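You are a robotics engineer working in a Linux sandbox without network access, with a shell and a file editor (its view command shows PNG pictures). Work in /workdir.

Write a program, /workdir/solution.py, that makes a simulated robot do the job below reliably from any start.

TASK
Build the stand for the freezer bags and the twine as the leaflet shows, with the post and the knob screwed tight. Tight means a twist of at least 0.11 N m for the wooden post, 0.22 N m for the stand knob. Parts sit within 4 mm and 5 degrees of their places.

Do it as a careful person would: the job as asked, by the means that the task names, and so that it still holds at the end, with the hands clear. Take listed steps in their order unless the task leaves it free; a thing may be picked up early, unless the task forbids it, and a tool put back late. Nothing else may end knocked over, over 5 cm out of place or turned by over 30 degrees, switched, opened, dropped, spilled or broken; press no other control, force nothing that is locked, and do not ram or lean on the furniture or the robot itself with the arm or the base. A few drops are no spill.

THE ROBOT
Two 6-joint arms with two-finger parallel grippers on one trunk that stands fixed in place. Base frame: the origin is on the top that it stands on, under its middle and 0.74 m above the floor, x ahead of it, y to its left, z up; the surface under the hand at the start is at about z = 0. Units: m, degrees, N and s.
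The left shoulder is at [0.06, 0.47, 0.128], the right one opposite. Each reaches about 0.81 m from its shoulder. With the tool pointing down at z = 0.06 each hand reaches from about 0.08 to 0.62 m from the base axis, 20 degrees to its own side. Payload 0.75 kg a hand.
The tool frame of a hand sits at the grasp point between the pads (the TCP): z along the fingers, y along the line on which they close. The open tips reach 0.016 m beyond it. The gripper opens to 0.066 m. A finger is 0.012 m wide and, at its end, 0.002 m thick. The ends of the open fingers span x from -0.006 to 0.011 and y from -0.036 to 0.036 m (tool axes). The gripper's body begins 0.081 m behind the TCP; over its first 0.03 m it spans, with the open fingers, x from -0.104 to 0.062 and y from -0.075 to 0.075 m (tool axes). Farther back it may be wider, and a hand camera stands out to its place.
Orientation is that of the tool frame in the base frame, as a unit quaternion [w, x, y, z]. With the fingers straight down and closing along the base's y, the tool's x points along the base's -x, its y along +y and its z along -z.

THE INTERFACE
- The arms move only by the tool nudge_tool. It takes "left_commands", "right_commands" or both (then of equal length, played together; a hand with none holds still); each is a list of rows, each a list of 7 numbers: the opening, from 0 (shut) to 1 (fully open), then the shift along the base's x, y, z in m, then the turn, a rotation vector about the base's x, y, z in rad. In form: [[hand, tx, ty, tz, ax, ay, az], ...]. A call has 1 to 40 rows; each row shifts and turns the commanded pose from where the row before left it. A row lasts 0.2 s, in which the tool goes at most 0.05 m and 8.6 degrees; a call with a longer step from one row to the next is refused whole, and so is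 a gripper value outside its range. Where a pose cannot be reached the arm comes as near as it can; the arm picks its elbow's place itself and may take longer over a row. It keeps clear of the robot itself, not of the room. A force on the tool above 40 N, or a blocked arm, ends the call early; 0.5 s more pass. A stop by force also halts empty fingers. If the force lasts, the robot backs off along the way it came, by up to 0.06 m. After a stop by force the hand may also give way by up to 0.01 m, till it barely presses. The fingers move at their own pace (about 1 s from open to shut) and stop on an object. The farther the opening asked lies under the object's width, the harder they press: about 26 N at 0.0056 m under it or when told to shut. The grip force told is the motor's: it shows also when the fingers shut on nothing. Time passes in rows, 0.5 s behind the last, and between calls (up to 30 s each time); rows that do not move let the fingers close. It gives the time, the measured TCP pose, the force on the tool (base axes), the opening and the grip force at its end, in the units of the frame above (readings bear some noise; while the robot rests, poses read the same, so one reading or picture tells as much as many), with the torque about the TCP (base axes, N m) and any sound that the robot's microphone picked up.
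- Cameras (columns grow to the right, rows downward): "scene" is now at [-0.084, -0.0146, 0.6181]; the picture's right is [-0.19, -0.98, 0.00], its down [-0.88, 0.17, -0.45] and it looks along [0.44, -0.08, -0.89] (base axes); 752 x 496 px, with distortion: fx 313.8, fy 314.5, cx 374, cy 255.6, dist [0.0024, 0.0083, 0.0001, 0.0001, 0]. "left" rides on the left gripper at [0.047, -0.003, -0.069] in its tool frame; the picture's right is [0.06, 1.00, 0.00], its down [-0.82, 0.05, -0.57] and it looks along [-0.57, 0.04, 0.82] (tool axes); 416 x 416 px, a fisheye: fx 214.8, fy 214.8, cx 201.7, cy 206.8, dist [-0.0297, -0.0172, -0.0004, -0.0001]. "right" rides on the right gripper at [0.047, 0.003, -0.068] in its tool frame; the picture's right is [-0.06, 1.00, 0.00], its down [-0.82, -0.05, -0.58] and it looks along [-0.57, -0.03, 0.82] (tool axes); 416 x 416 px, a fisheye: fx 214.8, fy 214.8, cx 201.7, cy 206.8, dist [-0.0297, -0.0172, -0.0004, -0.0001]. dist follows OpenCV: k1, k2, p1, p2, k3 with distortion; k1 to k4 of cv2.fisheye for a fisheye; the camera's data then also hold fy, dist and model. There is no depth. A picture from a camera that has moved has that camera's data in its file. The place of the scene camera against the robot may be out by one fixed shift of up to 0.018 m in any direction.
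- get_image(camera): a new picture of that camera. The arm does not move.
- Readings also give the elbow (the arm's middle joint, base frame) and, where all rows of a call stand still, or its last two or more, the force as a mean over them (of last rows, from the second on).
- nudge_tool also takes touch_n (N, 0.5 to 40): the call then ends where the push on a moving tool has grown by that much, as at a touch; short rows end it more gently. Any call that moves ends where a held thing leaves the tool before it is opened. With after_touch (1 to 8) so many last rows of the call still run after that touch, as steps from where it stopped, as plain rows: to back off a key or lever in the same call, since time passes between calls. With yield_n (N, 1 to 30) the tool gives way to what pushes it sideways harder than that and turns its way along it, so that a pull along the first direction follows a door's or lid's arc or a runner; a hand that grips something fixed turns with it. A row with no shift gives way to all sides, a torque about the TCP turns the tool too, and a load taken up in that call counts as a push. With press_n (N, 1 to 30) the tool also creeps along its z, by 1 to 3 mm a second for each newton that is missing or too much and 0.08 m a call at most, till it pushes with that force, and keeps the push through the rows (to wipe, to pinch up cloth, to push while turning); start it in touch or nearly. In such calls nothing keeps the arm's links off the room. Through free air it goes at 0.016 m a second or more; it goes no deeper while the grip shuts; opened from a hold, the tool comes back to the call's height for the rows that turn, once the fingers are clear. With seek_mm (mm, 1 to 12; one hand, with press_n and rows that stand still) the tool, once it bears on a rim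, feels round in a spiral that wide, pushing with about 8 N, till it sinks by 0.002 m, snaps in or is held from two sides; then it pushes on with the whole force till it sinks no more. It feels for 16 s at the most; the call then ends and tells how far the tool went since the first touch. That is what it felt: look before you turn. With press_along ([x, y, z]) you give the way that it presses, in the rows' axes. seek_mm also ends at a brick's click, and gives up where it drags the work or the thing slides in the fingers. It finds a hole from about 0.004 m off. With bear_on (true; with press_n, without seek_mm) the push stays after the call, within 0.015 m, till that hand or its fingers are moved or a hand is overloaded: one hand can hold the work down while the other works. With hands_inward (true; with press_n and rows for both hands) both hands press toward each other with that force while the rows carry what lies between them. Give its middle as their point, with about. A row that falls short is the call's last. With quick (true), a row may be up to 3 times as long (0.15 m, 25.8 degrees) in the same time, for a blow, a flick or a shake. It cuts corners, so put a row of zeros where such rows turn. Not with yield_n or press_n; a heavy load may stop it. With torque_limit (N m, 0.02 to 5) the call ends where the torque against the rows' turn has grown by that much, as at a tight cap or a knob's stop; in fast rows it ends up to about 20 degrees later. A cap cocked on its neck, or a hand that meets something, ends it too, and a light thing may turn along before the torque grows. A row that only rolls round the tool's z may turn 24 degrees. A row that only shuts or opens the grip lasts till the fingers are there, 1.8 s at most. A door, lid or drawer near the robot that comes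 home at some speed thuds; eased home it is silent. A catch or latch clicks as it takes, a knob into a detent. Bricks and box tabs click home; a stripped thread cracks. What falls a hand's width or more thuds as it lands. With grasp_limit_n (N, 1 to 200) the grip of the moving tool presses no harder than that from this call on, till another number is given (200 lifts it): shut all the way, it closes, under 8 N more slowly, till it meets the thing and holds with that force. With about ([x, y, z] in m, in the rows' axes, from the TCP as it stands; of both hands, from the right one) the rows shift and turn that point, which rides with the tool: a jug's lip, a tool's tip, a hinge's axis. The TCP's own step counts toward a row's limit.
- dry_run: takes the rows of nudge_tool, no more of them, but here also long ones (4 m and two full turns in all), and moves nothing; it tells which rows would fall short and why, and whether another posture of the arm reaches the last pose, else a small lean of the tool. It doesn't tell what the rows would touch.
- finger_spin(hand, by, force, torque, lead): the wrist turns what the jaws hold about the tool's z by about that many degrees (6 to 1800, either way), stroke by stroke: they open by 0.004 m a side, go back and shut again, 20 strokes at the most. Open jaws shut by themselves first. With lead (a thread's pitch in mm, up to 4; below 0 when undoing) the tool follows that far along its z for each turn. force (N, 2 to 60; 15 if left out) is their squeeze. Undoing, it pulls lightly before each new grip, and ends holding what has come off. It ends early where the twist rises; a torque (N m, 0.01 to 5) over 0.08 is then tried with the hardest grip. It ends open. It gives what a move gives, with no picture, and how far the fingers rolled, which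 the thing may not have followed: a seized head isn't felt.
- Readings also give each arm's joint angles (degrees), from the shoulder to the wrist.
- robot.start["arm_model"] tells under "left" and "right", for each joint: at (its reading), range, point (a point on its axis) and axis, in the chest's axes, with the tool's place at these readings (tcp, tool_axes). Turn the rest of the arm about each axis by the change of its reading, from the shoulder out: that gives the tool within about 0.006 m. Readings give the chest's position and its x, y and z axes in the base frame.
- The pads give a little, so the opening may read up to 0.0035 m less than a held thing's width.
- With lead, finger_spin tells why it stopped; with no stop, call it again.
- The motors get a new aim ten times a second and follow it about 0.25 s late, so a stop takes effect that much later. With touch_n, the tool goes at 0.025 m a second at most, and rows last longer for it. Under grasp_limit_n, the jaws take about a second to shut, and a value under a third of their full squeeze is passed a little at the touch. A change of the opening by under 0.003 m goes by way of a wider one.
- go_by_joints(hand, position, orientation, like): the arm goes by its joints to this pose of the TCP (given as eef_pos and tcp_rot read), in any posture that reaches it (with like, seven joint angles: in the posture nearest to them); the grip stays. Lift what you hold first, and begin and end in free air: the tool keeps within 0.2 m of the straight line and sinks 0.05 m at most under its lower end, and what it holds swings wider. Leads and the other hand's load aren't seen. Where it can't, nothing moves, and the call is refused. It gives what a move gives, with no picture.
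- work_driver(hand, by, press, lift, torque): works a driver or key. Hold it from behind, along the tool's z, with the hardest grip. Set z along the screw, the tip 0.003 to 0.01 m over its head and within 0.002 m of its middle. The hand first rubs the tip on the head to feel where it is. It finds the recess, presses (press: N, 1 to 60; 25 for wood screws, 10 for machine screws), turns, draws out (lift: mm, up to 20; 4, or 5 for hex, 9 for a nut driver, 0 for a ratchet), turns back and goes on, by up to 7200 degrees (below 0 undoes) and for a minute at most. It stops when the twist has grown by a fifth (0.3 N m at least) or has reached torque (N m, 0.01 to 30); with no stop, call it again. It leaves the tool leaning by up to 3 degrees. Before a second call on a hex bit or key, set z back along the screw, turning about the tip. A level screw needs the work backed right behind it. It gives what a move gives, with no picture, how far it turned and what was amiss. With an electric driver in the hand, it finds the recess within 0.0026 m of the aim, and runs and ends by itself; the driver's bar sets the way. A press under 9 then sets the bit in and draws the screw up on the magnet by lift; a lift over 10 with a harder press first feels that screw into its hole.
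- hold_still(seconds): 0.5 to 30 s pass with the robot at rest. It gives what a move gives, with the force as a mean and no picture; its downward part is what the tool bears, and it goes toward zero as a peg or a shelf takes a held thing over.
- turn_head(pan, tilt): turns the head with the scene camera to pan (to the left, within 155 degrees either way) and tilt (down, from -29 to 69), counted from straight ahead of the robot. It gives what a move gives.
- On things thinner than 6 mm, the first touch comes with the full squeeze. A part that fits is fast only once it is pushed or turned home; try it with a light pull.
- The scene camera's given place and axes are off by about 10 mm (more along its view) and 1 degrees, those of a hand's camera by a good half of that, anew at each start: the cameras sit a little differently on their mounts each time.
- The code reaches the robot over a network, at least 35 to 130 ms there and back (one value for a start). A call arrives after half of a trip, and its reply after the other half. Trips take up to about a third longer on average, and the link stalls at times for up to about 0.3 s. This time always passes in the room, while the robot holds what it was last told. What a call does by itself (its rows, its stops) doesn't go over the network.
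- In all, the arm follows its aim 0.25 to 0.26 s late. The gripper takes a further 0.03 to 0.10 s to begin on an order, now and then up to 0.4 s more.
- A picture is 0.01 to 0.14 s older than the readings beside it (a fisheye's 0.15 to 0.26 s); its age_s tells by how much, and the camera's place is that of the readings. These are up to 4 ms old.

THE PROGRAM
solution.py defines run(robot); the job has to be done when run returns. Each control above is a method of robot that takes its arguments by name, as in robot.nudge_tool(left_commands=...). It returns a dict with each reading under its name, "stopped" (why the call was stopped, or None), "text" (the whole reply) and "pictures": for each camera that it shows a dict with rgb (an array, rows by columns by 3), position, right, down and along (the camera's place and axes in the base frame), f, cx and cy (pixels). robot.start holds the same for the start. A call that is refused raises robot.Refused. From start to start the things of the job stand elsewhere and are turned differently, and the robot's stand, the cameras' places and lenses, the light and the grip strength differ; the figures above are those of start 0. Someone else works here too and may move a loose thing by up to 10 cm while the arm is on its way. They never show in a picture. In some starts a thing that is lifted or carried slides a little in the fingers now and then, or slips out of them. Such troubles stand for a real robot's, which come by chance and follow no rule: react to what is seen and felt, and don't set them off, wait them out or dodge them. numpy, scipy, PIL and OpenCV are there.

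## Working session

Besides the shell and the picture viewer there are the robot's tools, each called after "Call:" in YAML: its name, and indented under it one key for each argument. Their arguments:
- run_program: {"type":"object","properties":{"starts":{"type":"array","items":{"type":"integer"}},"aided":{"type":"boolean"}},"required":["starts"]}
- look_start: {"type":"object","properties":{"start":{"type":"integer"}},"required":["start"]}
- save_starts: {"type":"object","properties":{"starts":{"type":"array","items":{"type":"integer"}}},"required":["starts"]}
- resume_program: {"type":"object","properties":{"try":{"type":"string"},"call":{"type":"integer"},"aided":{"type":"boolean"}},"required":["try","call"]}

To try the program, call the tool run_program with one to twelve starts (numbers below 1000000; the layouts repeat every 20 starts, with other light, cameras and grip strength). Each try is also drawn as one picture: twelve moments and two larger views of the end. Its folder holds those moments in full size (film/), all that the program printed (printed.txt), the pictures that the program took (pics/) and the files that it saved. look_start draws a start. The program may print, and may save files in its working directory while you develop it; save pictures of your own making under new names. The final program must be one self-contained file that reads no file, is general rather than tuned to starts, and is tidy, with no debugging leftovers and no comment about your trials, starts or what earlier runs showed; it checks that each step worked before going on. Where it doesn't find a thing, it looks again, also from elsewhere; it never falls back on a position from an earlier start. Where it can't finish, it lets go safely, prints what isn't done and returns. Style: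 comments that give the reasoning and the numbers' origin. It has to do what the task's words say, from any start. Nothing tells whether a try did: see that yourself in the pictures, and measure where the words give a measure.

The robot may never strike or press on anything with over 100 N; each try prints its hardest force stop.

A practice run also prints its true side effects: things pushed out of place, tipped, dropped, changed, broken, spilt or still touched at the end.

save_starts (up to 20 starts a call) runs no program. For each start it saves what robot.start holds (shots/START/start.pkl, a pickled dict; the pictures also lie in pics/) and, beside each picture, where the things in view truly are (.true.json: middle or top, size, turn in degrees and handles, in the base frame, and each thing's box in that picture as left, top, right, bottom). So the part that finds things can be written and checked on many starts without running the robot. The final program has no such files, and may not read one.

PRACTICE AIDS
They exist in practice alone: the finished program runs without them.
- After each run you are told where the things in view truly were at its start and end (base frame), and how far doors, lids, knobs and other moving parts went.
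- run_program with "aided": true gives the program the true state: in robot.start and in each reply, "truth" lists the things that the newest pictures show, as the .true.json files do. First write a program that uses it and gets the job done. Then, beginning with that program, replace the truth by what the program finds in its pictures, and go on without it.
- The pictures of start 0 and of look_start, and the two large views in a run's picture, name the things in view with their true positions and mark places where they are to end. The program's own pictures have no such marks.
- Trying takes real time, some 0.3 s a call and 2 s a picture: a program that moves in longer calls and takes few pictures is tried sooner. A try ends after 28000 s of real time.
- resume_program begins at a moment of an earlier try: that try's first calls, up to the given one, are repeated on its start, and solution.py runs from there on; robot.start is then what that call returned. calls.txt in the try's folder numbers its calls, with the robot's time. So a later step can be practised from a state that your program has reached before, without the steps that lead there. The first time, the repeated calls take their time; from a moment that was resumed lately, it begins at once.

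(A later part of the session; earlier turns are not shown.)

```bash
cd /workdir; cat src/10_geometry* src/20_camera* src/30_shapes*
```

```text
import cv2
import numpy as np
from numpy.linalg import inv
from scipy.sparse.csgraph import dijkstra
from scipy.spatial.transform import Rotation

# ---------------------------------------------------------------- geometry
# Poses are 4 x 4 matrices in the robot's base frame; lengths are in m, angles in rad.

X, Y, Z = np.eye(3)
FLAT = np.array([1.0, 1.0, 0.0])
DEG = np.pi / 180


def first(entry):
    return entry[0]


def norm(v):
    return np.linalg.norm(v, axis=-1)


def unit(v):
    v = np.asarray(v, float)
    return v / np.maximum(norm(v), 1e-12)[..., None]


def rot(vector):
    return cv2.Rodrigues(np.asarray(vector, float))[0]


def rotvec(matrix):
    return Rotation.from_matrix(matrix).as_rotvec()


def swing(a, b):
    """The shortest rotation vector that takes the direction a to b."""
    axis = np.cross(a, b)
    return unit(axis) * np.arctan2(norm(axis), np.dot(a, b))


def heading(v):
    return np.arctan2(v[..., 1], v[..., 0])


def pose(position=(0, 0, 0), axes=np.eye(3)):
    """One pose, or a stack of them."""
    T = np.zeros(np.broadcast_shapes(np.shape(position)[:-1], np.shape(axes)[:-2]) + (4, 4))
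    T[..., :3, :3], T[..., :3, 3], T[..., 3, 3] = axes, position, 1
    return T


def spin(axis, angles):
    """Poses that turn about an axis through the origin."""
    K, angles = np.cross(np.eye(3), axis), np.asarray(angles)[..., None, None]
    return pose(axes=np.eye(3) + np.sin(angles) * K + (1 - np.cos(angles)) * (K @ K))


def apply(T, points):
    """Points carried by a pose; by a stack of poses, one set of points for each."""
    origin = T[..., None, :3, 3] if T.ndim > 2 else T[:3, 3]
    return np.asarray(points, float) @ np.swapaxes(T[..., :3, :3], -1, -2) + origin


def shifted(T, shift):
    return pose(T[..., :3, 3] + shift, T[..., :3, :3])


def turned(T, vector, pivot):
    R = rot(vector)
    return pose(pivot - R @ pivot, R) @ T


def moved(T, step, pivot):
    """T turned by step[3:] about the pivot and then shifted by step[:3]."""
    return shifted(turned(T, step[3:], pivot), step[:3])


def gap(A, B, pivot):
    """The step for moved() that takes the pose A to B."""
    D = B @ inv(A)
    return np.r_[apply(D, pivot) - pivot, rotvec(D[:3, :3])]


def grid(*axes):
    return np.stack(np.meshgrid(*axes, indexing="ij"), -1).reshape(-1, len(axes))


# ---------------------------------------------------------------- kinematics
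# Link lengths and ranges as robot.start["arm_model"] gives them. The six joints are waist,
# shoulder, elbow, forearm roll, wrist pitch and wrist roll, all counted as on the right arm.

SHOULDERS = {"left": np.array([0.06, 0.47, 0.128]), "right": np.array([0.06, -0.47, 0.128])}
UPPER_ARM, CRANK = np.hypot(0.3, 0.0596), np.arctan2(0.0596, 0.3)
FOREARM, HAND = 0.3, 0.1997
# The working ranges also stay clear of the stretched elbow and of the straight wrist, where
# small moves of the tool would call for large ones of the joints.
JOINT_LOW = np.array([-170, -70, 36, -150, 15, -165]) * DEG
JOINT_HIGH = np.array([170, 66, 160, 150, 120, 165]) * DEG
JOINT_AXES = np.array([Z, Y, Y, Z, Y, Z])
DOWN = np.diag([-1.0, 1.0, -1.0])


def chain(side, q):
    """The frames of the six joints, each turned by its own angle."""
    waist, shoulder, elbow, twist, pitch, roll = np.moveaxis(q, -1, 0)
    frames = [pose(SHOULDERS[side]) @ spin(Z, waist)]
    for link in (spin(Y, shoulder + CRANK), pose(Z * UPPER_ARM) @ spin(Y, elbow - CRANK),
                 pose(Z * FOREARM) @ spin(Z, twist), spin(Y, pitch), spin(Z, roll) @ pose(Z * HAND)):
        frames.append(frames[-1] @ link)
    return frames


def forward(side, q):
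    return chain(side, q)[-1]


def joints(side, T):
    """Joint angles for tool poses, elbow up. Out of reach gives the stretched arm."""
    w = T[..., :3, 3] - HAND * T[..., :3, 2] - SHOULDERS[side]
    bend = np.arccos(np.clip((norm(w) ** 2 - UPPER_ARM**2 - FOREARM**2) / (2 * UPPER_ARM * FOREARM), -1, 1))
    lift = np.arctan2(FOREARM * np.sin(bend), UPPER_ARM + FOREARM * np.cos(bend))
    waist, shoulder, elbow = heading(w), np.arctan2(norm(w[..., :2]), w[..., 2]) - lift - CRANK, bend + CRANK
    M = spin(Y, -shoulder - elbow) @ spin(Z, -waist) @ T
    return np.stack([waist, shoulder, elbow, heading(M[..., 2]), np.arccos(np.clip(M[..., 2, 2], -1, 1)),
                     np.arctan2(M[..., 2, 1], -M[..., 2, 0])], -1)


def aimed(bearing, lean, roll):
    """Tool axes: fingers down, leaned so that they point toward the bearing, then rolled."""
    return rot(Z * bearing) @ rot(-Y * lean) @ DOWN @ rot(Z * roll)


# ---------------------------------------------------------------- pictures


def sample(image, pixels):
    """The image's values at pixel positions of any array shape."""
    flat = np.asarray(pixels, np.float32).reshape(-1, 2)
    count = len(flat)
    padded = np.pad(flat, ((0, -count % 256 if count else 256), (0, 0))).reshape(-1, 256, 2)
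    values = cv2.remap(image, padded, None, cv2.INTER_CUBIC, borderMode=cv2.BORDER_REPLICATE)
    return values.reshape(-1, *image.shape[2:])[:count].reshape(pixels.shape[:-1] + image.shape[2:])


class View:
    """A picture with its lens and the camera's pose (axes: right, down, along)."""

    def __init__(self, picture):
        self.rgb = cv2.GaussianBlur(picture["rgb"].astype(np.float32), (0, 0), 0.6)
        axes = np.array([picture["right"], picture["down"], picture["along"]], float).T
        self.pose = pose(picture["position"], rot(rotvec(axes)))
        self.focal = np.array([picture["f"], picture["fy"]])
        self.centre = np.array([picture["cx"], picture["cy"]])
        self.dist = np.array(picture["dist"], float)
        self.fisheye = picture["model"] == "fisheye"
        # Pixels that show nothing of the room: the border, a fisheye's black corners (its
        # image circle has a radius of 230 px) and, set by the arm, the fingers.
        self.blind = np.ones(self.rgb.shape[:2], np.float32)
        self.blind[3:-3, 3:-3] = 0
        if self.fisheye:
            self.blind[norm(self.pixels() - self.centre) > 222] = 1
        self.softened = {}
        self.earlier = self  # the first view that was taken from the same place

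    def soft(self, blur):
        """The logarithm of the blurred picture, in which a contrast is the same in any light."""
        if blur not in self.softened:
            self.softened[blur] = np.log(cv2.GaussianBlur(self.rgb, (0, 0), blur / 2) + 6)
        return self.softened[blur]

    def likeness(self, colour):
        """For each pixel, how well (0 to 1) it suits a colour.

        A colour is a range each of lightness, redness and blueness. All three are counted from
        the grey table's, which takes out the lamp's and the camera's cast."""
        table = self.project(grid(np.arange(0, 0.5, 0.02), np.arange(-0.45, 0.45, 0.02), [0]))
        table = np.vstack([table[self.shows(table)], self.centre])
        red, green, blue = cv2.split(self.soft(1) - np.median(sample(self.soft(1), table), 0))
        likeness = 1
        for value, (low, high), fade in zip(((red + green + blue) / 3, red - green, blue - green),
                                            colour, (0.25, 0.07, 0.08)):
            likeness = likeness * np.clip(1 - np.maximum(low - value, value - high) / fade, 0, 1)
        return likeness.astype(np.float32)

    def streaks(self):
        """The same for a lying rod, which mirrors the ceiling: a thin, light streak, and rather a new one."""
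        now, then = self.soft(1).min(2), self.earlier.soft(1).min(2)
        thin = np.clip(cv2.morphologyEx(now, cv2.MORPH_TOPHAT, np.ones((11, 11))) / 0.12, 0, 1)
        return thin * np.clip(0.55 + 3 * (now - then), 0.55, 1)

    @property
    def eye(self):
        return self.pose[:3, 3]

    def pixels(self):
        return np.moveaxis(np.indices(self.blind.shape)[::-1], 0, -1).astype(float)

    def project(self, points):
        x, y, z = np.moveaxis((np.asarray(points, float) - self.eye) @ self.pose[:3, :3], -1, 0)
        k = self.dist
        if self.fisheye:
            r = np.hypot(x, y) + 1e-12
            angle = np.minimum(np.arctan2(r, z), 1.5)
            scale = angle * np.polyval([*k[::-1], 1], angle**2) / r
            u, v = x * scale, y * scale
        else:
            z = np.maximum(z, 0.3 * np.hypot(x, y))
            a, b = x / z, y / z
            r2 = a * a + b * b
            scale = np.polyval([k[4], k[1], k[0], 1], r2)
            u = a * scale + 2 * k[2] * a * b + k[3] * (r2 + 2 * a * a)
            v = b * scale + 2 * k[3] * a * b + k[2] * (r2 + 2 * b * b)
        return np.stack([u, v], -1) * self.focal + self.centre

    def rays(self, pixels):
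        d = (np.asarray(pixels, float) - self.centre) / self.focal
        if self.fisheye:
            angle = r = norm(d)[..., None]
            for _ in range(8):
                angle = np.minimum(r / np.polyval([*self.dist[::-1], 1], angle**2), 1.5)
            local = np.concatenate([unit(d) * np.sin(angle), np.cos(angle)], -1)
        else:
            d = cv2.undistortPoints(d.reshape(-1, 1, 2), np.eye(3), self.dist).reshape(d.shape)
            local = unit(np.concatenate([d, np.ones_like(d[..., :1])], -1))
        return local @ self.pose[:3, :3].T

    def shows(self, pixels):
        return sample(self.blind, pixels) < 0.5

    def cover(self, balls):
        """Marks spheres (x, y, z, radius) that stand before the camera as blind."""
        for ball in balls[(balls[:, :3] - self.eye) @ self.pose[:3, 2] > 2 * balls[:, 3]]:
            skin = self.project(ball[:3] + ball[3] * unit(grid(*[[-1, 0, 1]] * 3)))
            cv2.fillConvexPoly(self.blind, cv2.convexHull(skin.astype(np.int32)), 1)

    def trace(self, outline):
        """An outline in the picture: its pixels and the unit normals that point outward."""
        points, along, outward = np.moveaxis(outline, -2, 0)[:3]
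        pixels = self.project(points)
        normals = unit(self.project(points + 1e-4 * along) - pixels)[..., ::-1] * [-1, 1]
        side = np.sum((self.project(points + 1e-4 * outward) - pixels) * normals, -1)
        return pixels, normals * np.where(side < 0, -1, 1)[..., None]

    def edges(self, pixels, normals, contrast, reach):
        """The likeliest edge within reach (px) along each normal: its offset and a weight.

        contrast is the direction in RGB in which the inside differs from the outside, or
        zero where any change of colour counts."""
        steps = np.arange(-reach - 1, reach + 1.1, 0.5)
        line = pixels[:, None] + steps[:, None] * normals[:, None]
        beside = normals[:, None, ::-1] * [-1, 1]
        profile = sum(sample(self.rgb, line + k * beside) for k in (-1, 0, 1)) / 3
        change = profile[:, :-2] - profile[:, 2:]
        slope = np.where(contrast.any(1)[:, None],
                         np.maximum(np.sum(change * contrast[:, None], -1), 0), norm(change))
        before, here, after = slope[:, :-2], slope[:, 1:-1], slope[:, 2:]
        steps = steps[2:-2]
        merit = ((here > before) & (here >= after)) * np.sqrt(here) * np.exp(-(steps / reach) ** 2 / 2)
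        best = np.arange(len(pixels)), merit.argmax(1)
        bend = np.maximum(2 * here[best] - before[best] - after[best], 1e-6)
        offsets = steps[best[1]] + np.clip((after[best] - before[best]) / bend / 4, -0.25, 0.25)
        # Grain makes slopes of 2 to 3 grey levels a pixel; from 8 on an edge counts fully.
        weights = np.clip((here[best] - 2.5) / 5.5, 0, 1) * (merit[best] > 0)
        return offsets, weights * self.shows(pixels + offsets[:, None] * normals)


# An outline is an array (n, 4, 3): for each of its samples the point, the direction along the
# edge, a direction out of the thing, and the expected contrast (see View.edges).

ANY, LIGHTER, DARKER, LESS_BLUE = np.zeros(3), unit([1, 1, 1]), unit([-1, -1, -1]), -Z


def line(a, b, count, outward, contrast=ANY):
    a, b = np.asarray(a, float), np.asarray(b, float)
    points = a + (b - a) * (np.arange(count)[:, None] + 0.5) / count
    return np.stack(np.broadcast_arrays(points, unit(b - a), outward, contrast), 1)


def arc(centre, radius, count, middle=0.0, half=np.pi, contrast=ANY):
    angles = middle + half * ((2 * np.arange(count) + 1) / count - 1)
    outward = np.stack([np.cos(angles), np.sin(angles), 0 * angles], 1)
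    return np.stack(np.broadcast_arrays(centre + radius * outward, np.cross(Z, outward), outward, contrast), 1)


def placed(T, outline):
    """An outline taken from a thing's own frame to the pose T, or to each of a stack."""
    result = np.broadcast_to(outline, T.shape[:-2] + outline.shape).copy()
    result[..., :3, :] = outline[:, :3] @ np.swapaxes(T[..., None, :3, :3], -1, -2)
    result[..., 0, :] += T[..., None, :3, 3]
    return result


def in_sight(eye, points, screens):
    """Which points none of the screening things hides, or nearly hides, from the eye."""
    shares = np.linspace(0.05, 0.99, 70)[:, None]
    rays = eye + (points - eye) * shares[..., None]
    slack = np.minimum(0.01 * shares, 0.25 * (1 - shares)) * norm(points - eye)
    seen = np.ones(len(points), bool)
    for thing in screens:
        seen &= (thing.distance(rays) > slack).all(0)
    return seen


def doubt(shifts, turns, axes=np.eye(3)):
    """The covariance of a step (see moved), from its spreads along and about the given axes."""
    frame = np.kron(np.eye(2), axes)
    return frame @ np.diag(np.r_[np.ones(3) * shifts, np.ones(3) * turns] ** 2 + 1e-12) @ frame.T


class Fit:
    """The pose at which a shape's outline lies on the picture's edges.

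    covariance says how far the guess may be off, as a step about the pivot. support is the
    share of the visible outline that met an edge, count the number of such samples, and
    information the inverse covariance of what the picture alone says."""

    def __init__(self, view, shape, guess, covariance, pivot=None, screens=(), reach=5, step=np.zeros(6)):
        pivot = guess[:3, 3] if pivot is None else pivot
        self.prior, self.step, self.pose = inv(covariance), step.copy(), moved(guess, step, pivot)
        swell = 0
        for index, reach in enumerate(np.r_[np.geomspace(reach, 2, 4), 2]):
            if index % 3 == 0:
                whole = shape.outline(apply(inv(self.pose), view.eye))
                own = whole[in_sight(view.eye, apply(self.pose, whole[:, 0]), screens)]
            outline = placed(self.pose, own)
            points = outline[:, 0]
            pixels, normals = view.trace(outline)
            visible = view.shows(pixels)
            offsets, weights = view.edges(pixels, normals, outline[:, 3], reach)
            weights = weights * visible
            slopes = np.stack([np.sum((view.project(points + 1e-5 * axis) - pixels) * normals, 1) / 1e-5
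                               for axis in (X, Y, Z)], 1)
            # Single edges are good to 0.2 px, but neighbours err together: count 0.55 px, and
            # for edges close to the camera the 0.25 mm to which the shapes are known.
            noise = np.hypot(0.55, 0.00025 * norm(slopes))
            slopes = np.hstack([slopes, np.cross(points - pivot - self.step[:3], slopes)])
            for _ in range(4):
                misses = offsets - np.sum((view.project(apply(self.pose, own[:, 0])) - pixels) * normals, 1)
                trust = weights / (1 + (1.8 * (misses - swell) / (noise * reach)) ** 2) ** 2 / noise**2
                # Glare and blur swell or shrink the whole outline by about 0.7 px, which must
                # not be taken for nearness.
                shares = trust / (trust.sum() + 1 / 0.7**2)
                swell, pull = shares @ misses, (slopes - shares @ slopes).T * trust
                self.information = pull @ slopes
                self.step += np.linalg.solve(self.information + self.prior, pull @ misses - self.prior @ self.step)
                self.pose = moved(guess, self.step, pivot)
        self.count = np.sum(weights * (np.abs(misses - np.clip(swell, -0.7, 0.7)) < 1.7 * noise))
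        self.visible = visible.sum()
        # A scrap of outline proves little, so at least 40 % of the whole counts as visible.
        self.support = self.count / max(self.visible, 0.4 * len(whole), 1)

    def merit(self):
        """The support, less what it took to get there from the guess."""
        return self.support - 0.004 * self.step @ self.prior @ self.step


def edge_merit(view, outlines, blur):
    """How well outlines (..., n, 4, 3) lie on edges when a few pixels (blur) don't matter."""
    image = view.soft(blur)
    pixels, normals = view.trace(outlines)
    change = sample(image, pixels - blur * normals) - sample(image, pixels + blur * normals)
    contrast = outlines[..., 3, :]
    step = np.where(contrast.any(-1), np.sum(change * contrast, -1), norm(change))
    # Capped, so that the whole outline counts for more than a few hard edges.
    return np.mean(np.clip(step / 0.5, -0.5, 1) * view.shows(pixels), -1)


def search(view, shape, guess, covariance, screens=(), pivot=None):
    """A Fit whose guess may be many pixels off: it starts from the best of a cloud of poses."""
    pivot = guess[:3, 3] if pivot is None else pivot
    outline = placed(guess, shape.outline(apply(inv(guess), view.eye)))
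    outline = outline[in_sight(view.eye, outline[:, 0], screens)]
    outline = placed(pose(-pivot), outline[::1 + len(outline) // 70])
    random, root = np.random.default_rng(0), np.linalg.cholesky(covariance)
    cloud = np.zeros((1, 6))
    for scatter, count, blur in ((1.2, 1500, 5), (0.35, 40, 3), (0.12, 30, 2)) if len(outline) else ():
        cloud = np.vstack([cloud, (cloud + scatter * random.normal(size=(count, *cloud.shape))).reshape(-1, 6)])
        steps = cloud @ root.T
        poses = pose(pivot + steps[:, :3], Rotation.from_rotvec(steps[:, 3:]).as_matrix())
        merit = edge_merit(view, placed(poses, outline), blur) - 0.002 * norm(cloud) ** 2
        cloud = cloud[np.argsort(-merit)[:15]]
    fits = [Fit(view, shape, guess, covariance, pivot, screens, 5, step) for step in (np.zeros(6), root @ cloud[0])]
    return max(fits, key=Fit.merit)


def triangulate(views, shape, guess, covariance, screens):
    """A search through several views in turn, each narrowing the next one's doubt. Gives their fits."""
    fits = []
    for view in views:
        fit = search(view, shape, guess, covariance, screens, apply(guess, Z * shape.height / 2))
        # From one view to the next, the camera's place is good to about 1 mm.
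        guess, covariance = fit.pose, inv(fit.prior + fit.information / 4) + doubt(0.001, 0.3 * DEG)
        fits.append(fit)
    return fits


# ---------------------------------------------------------------- shapes
# A shape's frame sits in the middle of its underside, z up. Each gives the distance of points
# to it, and its outline as seen from an eye.


def solid(*beyond):
    """The distance to a solid, from how far a point lies beyond each pair of its faces."""
    return np.sqrt(sum(np.maximum(b, 0) ** 2 for b in beyond)) + np.minimum(np.max(beyond, 0), 0)


class Round:
    """A turned part, given by the corners (radius, height; in mm) of its profile from the foot up.

    It may have bores (their radii at the foot and the top), and stripes (heights at which its side
    changes colour)."""

    def __init__(self, *corners, bores=(0, 0), stripes=()):
        self.corners = np.array(corners) / 1000
        self.radius, self.height = self.corners.max(0)
        self.width = 2 * self.radius
        self.body = self.corners[self.corners[:, 0] > 0.35 * self.radius, 1].max()  # its height without a stud
        self.bores, self.stripes = np.array(bores) / 1000, np.array(stripes) / 1000

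    def distance(self, p):
        r, z = np.hypot(p[..., 0], p[..., 1]), p[..., 2]
        return np.min([solid(r - radius, np.abs(z - height / 2) - height / 2)
                       for radius, height in ((self.radius, self.body), self.corners[-1])], 0)

    def outline(self, eye):
        radii, heights = self.corners.T
        # Each face of the profile shows within an angle to either side of the eye's bearing.
        outward, upward = np.diff(np.r_[0, radii, 0]), np.r_[0, np.diff(heights), 0]
        beside = np.r_[0, radii] + outward * (eye[2] - np.r_[heights[0], heights]) / (upward + 1e-9)
        shown = np.arccos(np.clip(beside / (norm(eye[:2]) + 1e-9), -1, 1))
        slopes = np.arctan2(upward, outward)
        pieces = [arc(Z * height, bore, 14 * (bore > 0 and shows), contrast=DARKER)
                  for bore, height, shows in zip(self.bores, (0, self.height), (eye[2] < 0, eye[2] > self.height))]
        for sign in (-1, 1):
            # The outline runs along a face where that turns away, and from face to face along a rim.
            for k, (radius, height) in enumerate(self.corners):
                half, side = abs(shown[k + 1] - shown[k]) / 2, rot(Z * sign * shown[k])[:, 0]
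                if 0.3 < shown[k] < np.pi - 0.3:
                    ends = side * radii[k - 1] + Z * heights[k - 1], side * radius + Z * height
                    pieces.append(line(*ends, int(np.sqrt(upward[k] / 0.0003)), side))
                if slopes[k + 1] > slopes[k]:
                    count, middle = round(half * (3 + radius / 0.003)), sign * (shown[k] + shown[k + 1]) / 2
                    pieces.append(arc(Z * height, radius, count, middle, half))
        for height in self.stripes:
            half = 0.8 * np.arccos(self.radius / max(norm(eye[:2]), self.radius))
            pieces.append(arc(Z * height, self.radius, int(8 * half), 0, half))
        return placed(spin(Z, heading(eye)), np.concatenate(pieces))

    def balls(self):
        """Spheres (x, y, z, radius) that fill it: a row along its axis, or rings if it is stout."""
        size = min(self.radius, 0.008)
        ring = arc(0 * Z, self.radius - size, 8 if self.radius > size else 1)[:, 0]
        heights = np.linspace(size, self.height - size, int(self.height / 0.012) + 1)
        return np.array([[x, y, z, size] for z in heights for x, y, _ in ring])


class Slab:
    """A flat block, long along its x, with holes (x, radius) on its middle line."""

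    def __init__(self, length, width, height, holes=(), hole_contrast=DARKER):
        self.length, self.width, self.height = length, width, height
        self.holes, self.hole_contrast = holes, hole_contrast

    def distance(self, p):
        return solid(np.abs(p[..., 0]) - self.length / 2, np.abs(p[..., 1]) - self.width / 2,
                     np.abs(p[..., 2] - self.height / 2) - self.height / 2)

    def sides(self):
        """For each side: its outward direction, its foot's middle and half its straight span."""
        half = np.array([self.length, self.width, 0]) / 2
        return [(side, side * half, along * (0.95 * half - 0.003))
                for side, along in ((X, Y), (-X, Y), (Y, X), (-Y, X))]

    def outline(self, eye):
        pieces = [arc(X * x + Z * self.height, radius, 16, contrast=self.hole_contrast)
                  for x, radius in self.holes]
        for side, foot, span in self.sides():
            top = foot + Z * self.height
            # A side face that shows as a sliver (0.3 to 4 px) blurs its two edges into one.
            face = norm(np.cross(unit(np.cross(foot - eye, span)), unit(np.cross(top - eye, span))))
            face *= np.sign((eye - foot) @ side)
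            for middle in [top] if face < 0.0015 else [top, foot] if face > 0.018 else []:
                pieces.append(line(middle - span, middle + span, int(norm(span) / 0.0027), side))
        return np.concatenate(pieces)

    def balls(self):
        size = self.height / 2
        return grid(np.linspace(-1, 1, 15) * (self.length / 2 - size),
                    np.linspace(-1, 1, 3) * (self.width / 2 - size), [size], [size])


class Tray(Slab):
    """A floor with a low rim, of which only the upper edge shows well."""

    FLOOR, RIM = 0.004, 0.01

    def distance(self, p):
        beyond = np.maximum(np.abs(p[..., 0]) - self.length / 2, np.abs(p[..., 1]) - self.width / 2)
        return np.minimum(solid(beyond, p[..., 2] - self.FLOOR),
                          solid(np.abs(beyond + 0.003) - 0.003, p[..., 2] - self.height))

    def outline(self, eye):
        return np.concatenate([line(foot + Z * self.height - span, foot + Z * self.height + span, 24, side)
                               for side, foot, span in self.sides()])


class Balls:
    """Spheres, as rows of x, y, z and radius."""

    def __init__(self, rows):
        self.rows = np.array(rows, float)

    def distance(self, p):
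        centres = self.rows[:, :3]
        squares = norm(p)[..., None] ** 2 - 2 * p @ centres.T + norm(centres) ** 2
        return np.min(np.sqrt(np.abs(squares)) - self.rows[:, 3], -1)


class Thing:
    """A shape at a pose."""

    def __init__(self, shape, T):
        self.shape, self.pose = shape, T

    @property
    def foot(self):
        return self.pose[:3, 3]

    def distance(self, points):
        return self.shape.distance(apply(inv(self.pose), points))


class Upper:
    """The outline of a shape above a height."""

    def __init__(self, shape, height):
        self.shape, self.height = shape, height

    def outline(self, eye):
        whole = self.shape.outline(eye)
        return whole[whole[:, 0, 2] > self.height]


class Group:
    """Things fixed to each other. The first ones give the outline; the others only take up room."""

    def __init__(self, outlined, others=()):
        self.outlined, self.others = list(outlined), list(others)

    def distance(self, p):
        return np.min([member.distance(p) for member in self.outlined + self.others], 0)

    def outline(self, eye):
        pieces = []
        for member in self.outlined:
            outline = placed(member.pose, member.shape.outline(apply(inv(member.pose), eye)))
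            rest = [other for other in self.outlined + self.others if other is not member]
            pieces.append(outline[in_sight(eye, outline[:, 0], rest)])
        return np.concatenate(pieces)


# ---------------------------------------------------------------- the kit
# Sizes are measured in close pictures. Colours are ranges for View.likeness.

SOCKET_X, SOCKET_FLOOR, BASE_TOP = 0.064, 0.006, 0.026
MARBLE = Slab(0.216, 0.104, 0.024, [(-SOCKET_X, 0.0086), (SOCKET_X, 0.0086)], LESS_BLUE)
YOKE = Slab(0.168, 0.036, 0.010, [(-SOCKET_X, 0.006), (0, 0.005), (SOCKET_X, 0.006)])
STUD = Round((4, 0), (4, 40))
POST = Round((12, 0), (12, 140), (4, 140), (4, 162))
ROD = Round((5, 0), (5, 167), (2, 177))
# A rod is a mirror. Seen along its length it melts into the ground, and only its point shows surely.
ROD_POINT = Upper(ROD, 0.15)
ROLL = Round((21.8, 1), (23.5, 3), (23.5, 127), (21.8, 129), (10, 130), bores=(8.8, 8.8), stripes=(46, 79))
SPOOL = Round((22, 2), (25.3, 5), (25.3, 95), (22, 98), (10, 100), bores=(9, 9))
KNOB = Round((17.2, 0), (17, 24), bores=(4.5, 0))

# The rack is part of its tray; the post and the two rods stand in it at these places.
RACK_PLACES = np.array([[0.056, 0.04, Tray.FLOOR], [-0.004, 0.04, Tray.FLOOR], [-0.058, 0.04, Tray.FLOOR]])
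RACK = Slab(0.178, 0.051, 0.03, list(zip(RACK_PLACES[:, 0], (0.0127, 0.0057, 0.0057))))
POST_TRAY = Group([Thing(Tray(0.198, 0.188, Tray.RIM), pose()), Thing(RACK, pose([0, 0.04, Tray.FLOOR]))])
# The refill tray has two pegs, 43 mm from its rim, and two bars that bear the yoke.
PEG, PEG_PLACES, PEG_GAP, BAR_TOP = Round((6, 0), (6, 20)), grid([-0.05, 0.05], [0.04], [0]), 0.043, 0.016
REFILL_TRAY = Group([Thing(Tray(0.21, 0.19, Tray.RIM), pose())],
                    [Thing(PEG, pose(place)) for place in PEG_PLACES]
                    + [Thing(Slab(0.01, 0.05, BAR_TOP), pose([x, -0.05, 0])) for x in (-0.035, 0.035)])
# An A3 board that leans back by 28 degrees, and the prop behind it. Its frame is at its lower edge.
BOARD = spin(X, 62 * DEG) @ pose([0, 0.1485, -Tray.FLOOR])
LEAFLET = Group([Thing(Tray(0.42, 0.297, Tray.FLOOR), BOARD)], [Thing(Slab(0.42, 0.08, 0.2), pose(Y * 0.155))])
PRINTED_KNOBS = [-0.058, -0.054, Tray.FLOOR], [-0.021, -0.001, Tray.FLOOR]

WHITE = (0.25, 2), (-0.08, 0.08), (-0.1, 0.08)
PAPER = (-0.4, 2), (-0.04, 0.08), (-0.1, 0.06)
GREY = (-0.7, 0.3), (-0.08, 0.08), (-0.06, 0.1)
BLACK = (-3, -0.38), (-0.11, 0.08), (-0.06, 0.12)
WOOD = (-0.9, 0.3), (0.24, 0.5), (-0.7, -0.25)
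TWINE = (-0.7, 0.35), (0.1, 0.23), (-0.5, -0.2)
BEIGE = (-0.3, 0.6), (0.04, 0.17), (-0.33, -0.14)
BLUE = (-0.7, 0.7), (-0.8, -0.22), (0.1, 0.6)
GREEN = (-0.9, 0.2), (-0.5, -0.15), (-0.3, -0.06)
STEEL = None  # has no colour of its own
```

```bash
cd /workdir; cat src/35_hand* src/40_find*
```

```text
# ---------------------------------------------------------------- the hand

FULL_OPENING, FINGERTIP = 0.066, 0.016
# Spheres (x, y, z, radius; tool frame) that cover one finger, with y counted from its pad ...
FINGER_BALLS = np.array([(3, 1, 12, 4), (-1, 3, 3, 5), (5, 3, 3, 5), (-4, 6, -7, 7), (7, 6, -7, 7),
                         (-7, 10, -20, 9), (9, 10, -20, 9), (-11, 15, -35, 12), (11, 15, -35, 12),
                         (-13, 18, -52, 15), (13, 18, -52, 15), (-9, 18, -72, 15), (9, 18, -72, 15)]) / 1000
# ... and the rest of the hand: the fingers' rail, the camera, the body, its motor and the wrist.
HAND_BALLS = np.array([*grid([-9, 9], range(-63, 64, 21), [-94], [16]), (51, 0, -87, 12), (32, 0, -90, 8),
                       (-15, 0, -115, 34), (-62, 0, -128, 22), (-97, -12, -120, 24), (-97, 12, -120, 24),
                       (0, 0, -160, 42), (0, 0, -200, 40)]) / 1000
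LINK_BALLS = grid([0], [0], np.linspace(0, 0.27, 7), [0.042])

# The cameras' nominal places in the tool frame, from the robot's description.
MOUNTS = {"left": pose([0.0471, -0.0028, -0.068], rot([-0.4899, -0.4618, 1.4603])),
          "right": pose([0.047, 0.0028, -0.0677], rot([-0.4691, -0.498, 1.575]))}


class Fingers:
    """Both fingers at an opening, in the tool frame."""

    # Straight edges of one finger, triangulated from hand-camera pictures: both ends in mm
    # (y from the pad), the number of samples, and the side on which the room shows.
    EDGES = [((6.1, 0.1, 16.1), (-0.5, 0.0, 16.0), 4, Z),
             ((-2.89, 0.28, 13.25), (-23.41, 5.93, -44.77), 24, -X),
             ((17.55, 22.82, -31.84), (8.73, 2.97, 12.77), 20, Z),
             ((8.81, 5.85, -38.9), (9.42, 7.95, -45.5), 6, -X),
             ((13.77, 6.95, -47.69), (18.67, 7.56, -52.94), 8, -Z),
             ((17.58, 7.82, -55.82), (8.04, 7.62, -55.91), 8, Z),
             ((-18.51, 7.49, -57.55), (-19.04, 7.71, -61.97), 4, -X)]
    # Corners of a hull round that finger, in the same frame.
    HULL = [(8, -0.5, 17), (-2, -0.5, 17), (8, 3, 17), (-28, 6, -57), (-20, 6, -80),
            (27, 6, -52), (27, 6, -80), (24, 34, -47), (24, 34, -80)]

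    def __init__(self, width):
        self.width = width

    def both(self, millimetres):
        points = np.array(millimetres) / 1000 + Y * self.width / 2
        return points, points * [1, -1, 1]

    def outline(self, eye=None):
        return np.concatenate([line(*ends, count, outward, DARKER)
                               for a, b, count, outward in self.EDGES for ends in self.both([a, b])])

    def hide(self, view, tool):
        """Marks the fingers as blind in their camera's view."""
        for corners in self.both(self.HULL):
            between = corners[:, None, None] + (corners - corners[:, None])[:, :, None] * np.linspace(0, 1, 5)[:, None]
            hull = cv2.convexHull(view.project(apply(tool, between.reshape(-1, 3))).astype(np.int32))
            cv2.fillConvexPoly(view.blind, hull, 1)
            cv2.polylines(view.blind, [hull], True, 1, 5)


def find_mount(view, side, width):
    """Where the camera truly sits on the tool (up to 13 mm off), from the open fingers."""
    view.pose = MOUNTS[side]
    fingers = Fingers(width)
    shifts = grid(*[np.arange(-0.016, 0.0161, 0.002)] * 3)
    outlines = np.repeat(fingers.outline()[None, ::2], len(shifts), 0)
    outlines[:, :, 0] += shifts[:, None]
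    guess = pose(shifts[edge_merit(view, outlines, 4).argmax()])
    fit = Fit(view, fingers, guess, doubt(0.005, 0.6 * DEG), pivot=view.eye, reach=10)
    return fit.support, inv(fit.pose) @ MOUNTS[side]


# ---------------------------------------------------------------- what is on the table

# Where things are looked for: as far as either arm reaches.
TABLE = np.array([[-0.2, -0.6], [0.62, 0.6]])
# The robot's own fixtures: the camera's pole, which leans back, and the arms' pedestals.
TRUNK = Balls([[0, 0, 0, 0.055]] + [[-z / 3, 0, z, 0.028] for z in np.arange(0.04, 0.45, 0.03)]
              + [[x, y, z, radius] for y in (-0.47, 0.47)
                 for x, z, radius in ((0.06, -0.01, 0.115), (0.06, 0.12, 0.07), (-0.09, 0, 0.08))])
# Scores of Finder: things in plain view get 0.6 and more, chance likenesses up to about 0.5.
SURE, POSSIBLE = 0.6, 0.3


class Trouble(Exception):
    """A step did not work out."""


class Item(Thing):
    """A named thing on the table; its pose is None while that isn't known.

    marks are pairs of a colour and points in its frame that show that colour from any side.
    headings (degrees) say how it may be turned."""

    def __init__(self, name, shape, marks, headings=(0, 360)):
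        super().__init__(shape, None)
        self.name, self.marks, self.headings = name, marks, headings
        self.rests = [pose()]  # the ways in which it can rest on the table
        self.on_stand = False
        self.misses = []  # places that it has left, or at which a close look did not find it

    def forget(self):
        self.misses.append(self.foot)
        self.pose, self.on_stand = None, False

    def lost(self):
        """Forgets where it was, and gives the trouble to raise."""
        self.forget()
        return Trouble(f"the {self.name} is not where it was")

    def credit(self, T):
        """A factor that counts against a place for each miss there."""
        return 0.75 ** sum(norm(place - T[:3, 3]) < 0.015 for place in self.misses)

    def upright(self, T):
        """Whether it is a round thing on end, whose heading can't be seen and doesn't matter."""
        return isinstance(self.shape, Round) and abs(T[2, 2]) > 0.9


class Seat:
    """Where a part belongs, in the base's frame.

    mouth is the height at which its foot meets the stud, socket or rod, and play about how far
    it may end off that one's middle. A threaded part at first stands higher by thread, and is
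    tight at the torque."""

    def __init__(self, x, z, mouth, play=0.0007, thread=0.0, torque=None):
        self.pose, self.mouth, self.play, self.thread, self.torque = pose([x, 0, z]), mouth, play, thread, torque

    @property
    def entry(self):
        """How far the part goes down from the mouth without being turned."""
        return self.mouth - self.pose[2, 3] - self.thread


class Part(Item):
    """An item that goes onto the stand. holds are the heights over its foot at which to grip it."""

    def __init__(self, name, shape, marks, seat, holds):
        super().__init__(name, shape, marks)
        self.seat, self.holds, self.middle = seat, holds, Z * shape.height / 2
        self.tall = shape.height > shape.width
        # The turns that leave it looking the same.
        self.twins = spin(Z, np.arange(0, 360, 15 if isinstance(shape, Round) else 180) * DEG)
        if isinstance(shape, Round):
            self.rests.append(pose(Z * shape.radius, rot(Y * 90 * DEG)) @ pose(-self.middle))
        # 7 mm on either side is twice what the hand strays on its way down.
        self.opening = min(shape.width + 0.014, FULL_OPENING)

    def either_end(self, T):
        """A pose and, for a round part, the same end for end."""
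        flipped = T @ pose(2 * self.middle, rot(Y * np.pi))
        return [T, flipped] if isinstance(self.shape, Round) else [T]


def along_axis(*heights):
    return np.outer(heights, Z)


class World:
    """What is known of the things on the table."""

    def __init__(self):
        marble, stud = Thing(MARBLE, pose(Z * (BASE_TOP - MARBLE.height))), Thing(STUD, pose())
        self.stand = Item("marble base", Group([marble], [stud]), [
            (WHITE, grid([-0.03, 0.03, -0.09, 0.09], [0, -0.035, 0.035], [BASE_TOP]))], headings=(0, 180))
        leaflet = Item("leaflet", LEAFLET, [
            (PAPER, apply(BOARD, grid([0, -0.1, 0.1, -0.18, 0.18], [-0.135, -0.01], [Tray.FLOOR]))),
            (BLACK, apply(BOARD, PRINTED_KNOBS))], headings=(-126, -50))
        self.post_tray = Item("post tray", POST_TRAY, [
            (GREEN, grid([0, -0.07, 0.07], [-0.03, -0.07], [Tray.FLOOR])),
            (GREY, grid([-0.078, -0.03, 0.025, 0.078], [0.035], [0.025]))])
        self.refill_tray = Item("refill tray", REFILL_TRAY, [
            (BEIGE, grid([0, -0.08, 0.08], [0.01, 0.07], [Tray.FLOOR])),
            (WOOD, grid([-0.04, 0.04], [-0.05], [BAR_TOP + YOKE.height]))])
        self.trays = [self.post_tray, self.refill_tray]

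        shoulder, tip = BASE_TOP + POST.body, SOCKET_FLOOR + ROD.height
        self.post = Part("post", POST, [(WOOD, along_axis(0.08, 0.05, 0.065, 0.095, 0.11, 0.125))],
                         Seat(0, BASE_TOP, STUD.height, thread=0.005, torque=0.11), [0.122, 0.1])
        self.rods = [Part("rod", ROD, [(STEEL, along_axis(0.09, 0.01, 0.03, 0.06, 0.12, 0.14, 0.16))],
                          Seat(x, SOCKET_FLOOR, BASE_TOP), [0.125, 0.145]) for x in (-SOCKET_X, SOCKET_X)]
        self.roll = Part("bag roll", ROLL, [(BLUE, along_axis(0.09, 0.085, 0.095, 0.1, 0.006))],
                         Seat(SOCKET_X, BASE_TOP, tip, play=0.002), [0.1, 0.08])
        self.spool = Part("twine spool", SPOOL, [(TWINE, along_axis(0.06, 0.01, 0.025, 0.04, 0.075))],
                          Seat(-SOCKET_X, BASE_TOP, tip, play=0.002), [0.082, 0.06])
        self.yoke = Part("yoke", YOKE, [(WOOD, grid([0.02, -0.02, 0.045, -0.045], [-0.008, 0.008], [YOKE.height]))],
                         Seat(0, shoulder, BASE_TOP + POST.height), [0.005])
        self.knob = Part("knob", KNOB, [(BLACK, grid([0, -0.008, 0.008], [0, -0.008, 0.008], [KNOB.height / 2]))],
                         Seat(0, shoulder + YOKE.height, BASE_TOP + POST.height, thread=0.0077, torque=0.22), [0.012])
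        # In the leaflet's order.
        self.parts = [self.post, *self.rods, self.roll, self.spool, self.yoke, self.knob]
        # In the order in which they are looked for: tall things first, since they hide others.
        self.items = [self.stand, self.roll, *self.trays, leaflet, self.post, *self.rods,
                      self.spool, self.yoke, self.knob]

    def things(self, *without):
        return [item for item in self.items if item.pose is not None and item not in without]

    def crowding(self, points, *without):
        """From points to the nearest thing or the robot's trunk."""
        return np.min([thing.distance(points) for thing in [TRUNK, *self.things(*without)]], 0)

    def distance(self, points, *without):
        """The same, or to the table if that is nearer."""
        return np.minimum(self.crowding(points, *without), points[..., 2])

    def has_room(self, part, T):
        """Whether a part could be there with no more than a corner inside another thing."""
        return np.mean(self.distance(apply(T, part.shape.balls()[:, :3]), part) < 0) < 0.2

    def racked(self, part):
        """The pose that the post or a rod has in the rack; None for the other things."""
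        users = [self.post, *self.rods]
        if part in users and self.post_tray.pose is not None:
            return pose(apply(self.post_tray.pose, RACK_PLACES[users.index(part)]))
        return None

    def in_rack(self, part):
        place = self.racked(part)
        return place is not None and norm(part.foot - place[:3, 3]) < 0.02 and part.upright(part.pose)

    def unjamming(self, part):
        """If a part stands jammed between a peg and the tray's rim: the two ways out, the shorter first."""
        tray = self.refill_tray.pose
        if tray is None or part.shape.width < PEG_GAP or not part.upright(part.pose):
            return []
        place = apply(inv(tray), part.foot) * FLAT
        off_peg = min(place - PEG_PLACES, key=norm)
        along, across = np.argsort(np.abs(off_peg[:2]))
        jammed = 0.015 < off_peg[across] * np.sign(place[across]) < PEG_GAP and abs(off_peg[along]) < 0.025
        return [tray[:3, along] * np.copysign(1, off_peg[along]) * sign for sign in (1, -1) if jammed]

    def ground(self, places, item):
        """The height of what the item would rest on at these places."""
        heights = np.zeros(np.shape(places)[:-1])
        levels = [(self.refill_tray, Tray.FLOOR, BAR_TOP if item is self.yoke else Tray.FLOOR),
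                  (self.post_tray, Tray.FLOOR, Tray.FLOOR), (self.post_tray, RACK.height, Tray.FLOOR + RACK.height),
                  (self.stand, BASE_TOP, BASE_TOP)]
        for thing, probe, height in levels if isinstance(item, Part) else ():
            if thing.pose is not None:
                heights[thing.distance(places * FLAT + Z * (probe - 0.002)) < 0] = height
        return heights

    def goal(self, part):
        """The pose in which a part is let go of on the stand."""
        return shifted(self.stand.pose @ part.seat.pose, Z * part.seat.thread)

    def over_seat(self, item):
        """Whether a part is on its stud, socket or rod, however well."""
        return isinstance(item, Part) and norm((item.foot - self.goal(item)[:3, 3]) * [1, 1, 0.2]) < 0.01

    def attach(self, part):
        """From now on the part belongs to the stand. Those without play also show where that is."""
        self.items.remove(part)
        group = self.stand.shape
        (group.outlined if part is self.post else group.others).append(Thing(part.shape, part.seat.pose))


class Finder:
    """Looks for one item in one view."""

    def __init__(self, view, item, world):
        self.view, self.item, self.world = view, item, world
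        self.maps = [view.likeness(colour) if colour else view.streaks() for colour, _ in item.marks]

    def tint(self, poses, screens=()):
        """How well the colours suit each pose. The first mark must; the others only add to it."""
        result = 1
        for index, (likeness, (_, points)) in enumerate(zip(self.maps, self.item.marks)):
            points = apply(poses, points)
            pixels = self.view.project(points)
            seen = self.view.shows(pixels)
            if screens:
                seen &= in_sight(self.view.eye, points, screens)
            share = np.sum(sample(likeness, pixels) * seen, -1) / np.maximum(seen.sum(-1), 0.3 * seen.shape[-1])
            result = result * (0.6 + 0.4 * share if index else share)
        return result

    def check(self, guess):
        """Fits the outline from a guess a few pixels off. Gives a score (0 to 1) and the pose."""
        anchor, screens = apply(guess, self.item.marks[0][1].mean(0)), self.world.things(self.item)
        covariance = doubt([0.006, 0.006, 0.0002], 0.5 * DEG if self.item.upright(guess) else [DEG, DEG, 5 * DEG])
        fit = Fit(self.view, self.item.shape, guess, covariance, anchor, screens)
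        # The tilt only makes up for the camera's error; the thing itself rests as it did.
        T = moved(guess, fit.step * [1, 1, 0, 0, 0, 1], anchor)
        return fit.support * self.tint(fit.pose, screens) * self.item.credit(T), T

    def candidates(self, rest):
        """Poses on a grid over the table at which the colours are about right, and how well they suit."""
        view, item, anchor = self.view, self.item, apply(rest, self.item.marks[0][1][0])
        # Three pixels apart; the large things, whose marks are wide, get by with five.
        pitch = (3 if isinstance(item, Part) else 5) * norm(view.eye - np.r_[TABLE.mean(0), anchor[2]]) / view.focal[0]
        places = grid(*[np.arange(*span, pitch) for span in TABLE.T], [anchor[2]])
        # What lies on its side may well lie across a tray's rim.
        places[:, 2] += np.maximum(self.world.ground(places, item), Tray.RIM * (rest[2, 2] < 0.5))
        pixels = view.project(places)
        near = sample(cv2.dilate(self.maps[0], np.ones((7, 7))), pixels) * view.shows(pixels) > 0.5
        turns = spin(Z, np.arange(*item.headings, 360 if item.upright(rest) else 6) * DEG) @ shifted(rest, -anchor)
        poses = shifted(turns, places[near, None]).reshape(-1, 4, 4)
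        tints = self.tint(poses)
        good = tints > 0.45 * tints.max(initial=0.1)
        return poses[good], tints[good]

    def edginess(self, poses, count):
        """The edge_merit of each pose, from so many samples. Poses seen from the same side share one outline."""
        eyes, merit = np.einsum("ni,nij->nj", self.view.eye - poses[:, :3, 3], poses[:, :3, :3]), np.zeros(len(poses))
        sides = np.round(unit(eyes) * 5) @ [1, 16, 256]
        for side in np.unique(sides):
            outline = self.item.shape.outline(eyes[sides == side].mean(0))
            outline = outline[np.linspace(0, len(outline) - 1, count).astype(int)]
            merit[sides == side] = edge_merit(self.view, placed(poses[sides == side], outline), 3)
        return merit

    def sweep(self, rest):
        """The best score and pose on the table, for one of the ways in which the item can rest."""
        poses, tints = self.candidates(rest)
        for count in (14, 60):
            merit = np.sqrt(tints) * self.edginess(poses, count)
            kept = np.argsort(-merit)[:6000]
            poses, tints, merit = poses[kept], tints[kept], merit[kept]
        best, ends = (0, None), apply(poses, np.vstack([0 * X, X, Z]) * 0.05)
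        for count in range(20):
            if merit.max(initial=0) <= 0 or (count > 3 and best[0] > 0.75):
                break
            k = merit.argmax()
            score, T = self.check(poses[k])
            if score > best[0] and (not isinstance(self.item, Part) or self.world.has_room(self.item, T)):
                best = score, T
            merit[norm(ends - ends[k]).max(1) < 0.015] = 0
        return best

    def find(self):
        """The score and the pose: where the item was or belongs, or else anywhere on the table."""
        item, world = self.item, self.world
        found = [(0, None)] if item.pose is None else [self.check(item.pose)]
        if (racked := world.racked(item)) is not None:
            # From afar an upright rod hardly shows, so the rack is trusted till the hand has looked.
            found.append((SURE * item.credit(racked), racked))
        if item.misses:
            found.append(self.check(world.goal(item)))
        for rest in item.rests:
            best = max(found, key=first)[0]
            if best < SURE + 0.15 * bool(item.misses) and (other := self.sweep(rest))[0] > best + 0.1:
                found.append(other)
        return max(found, key=first)
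```

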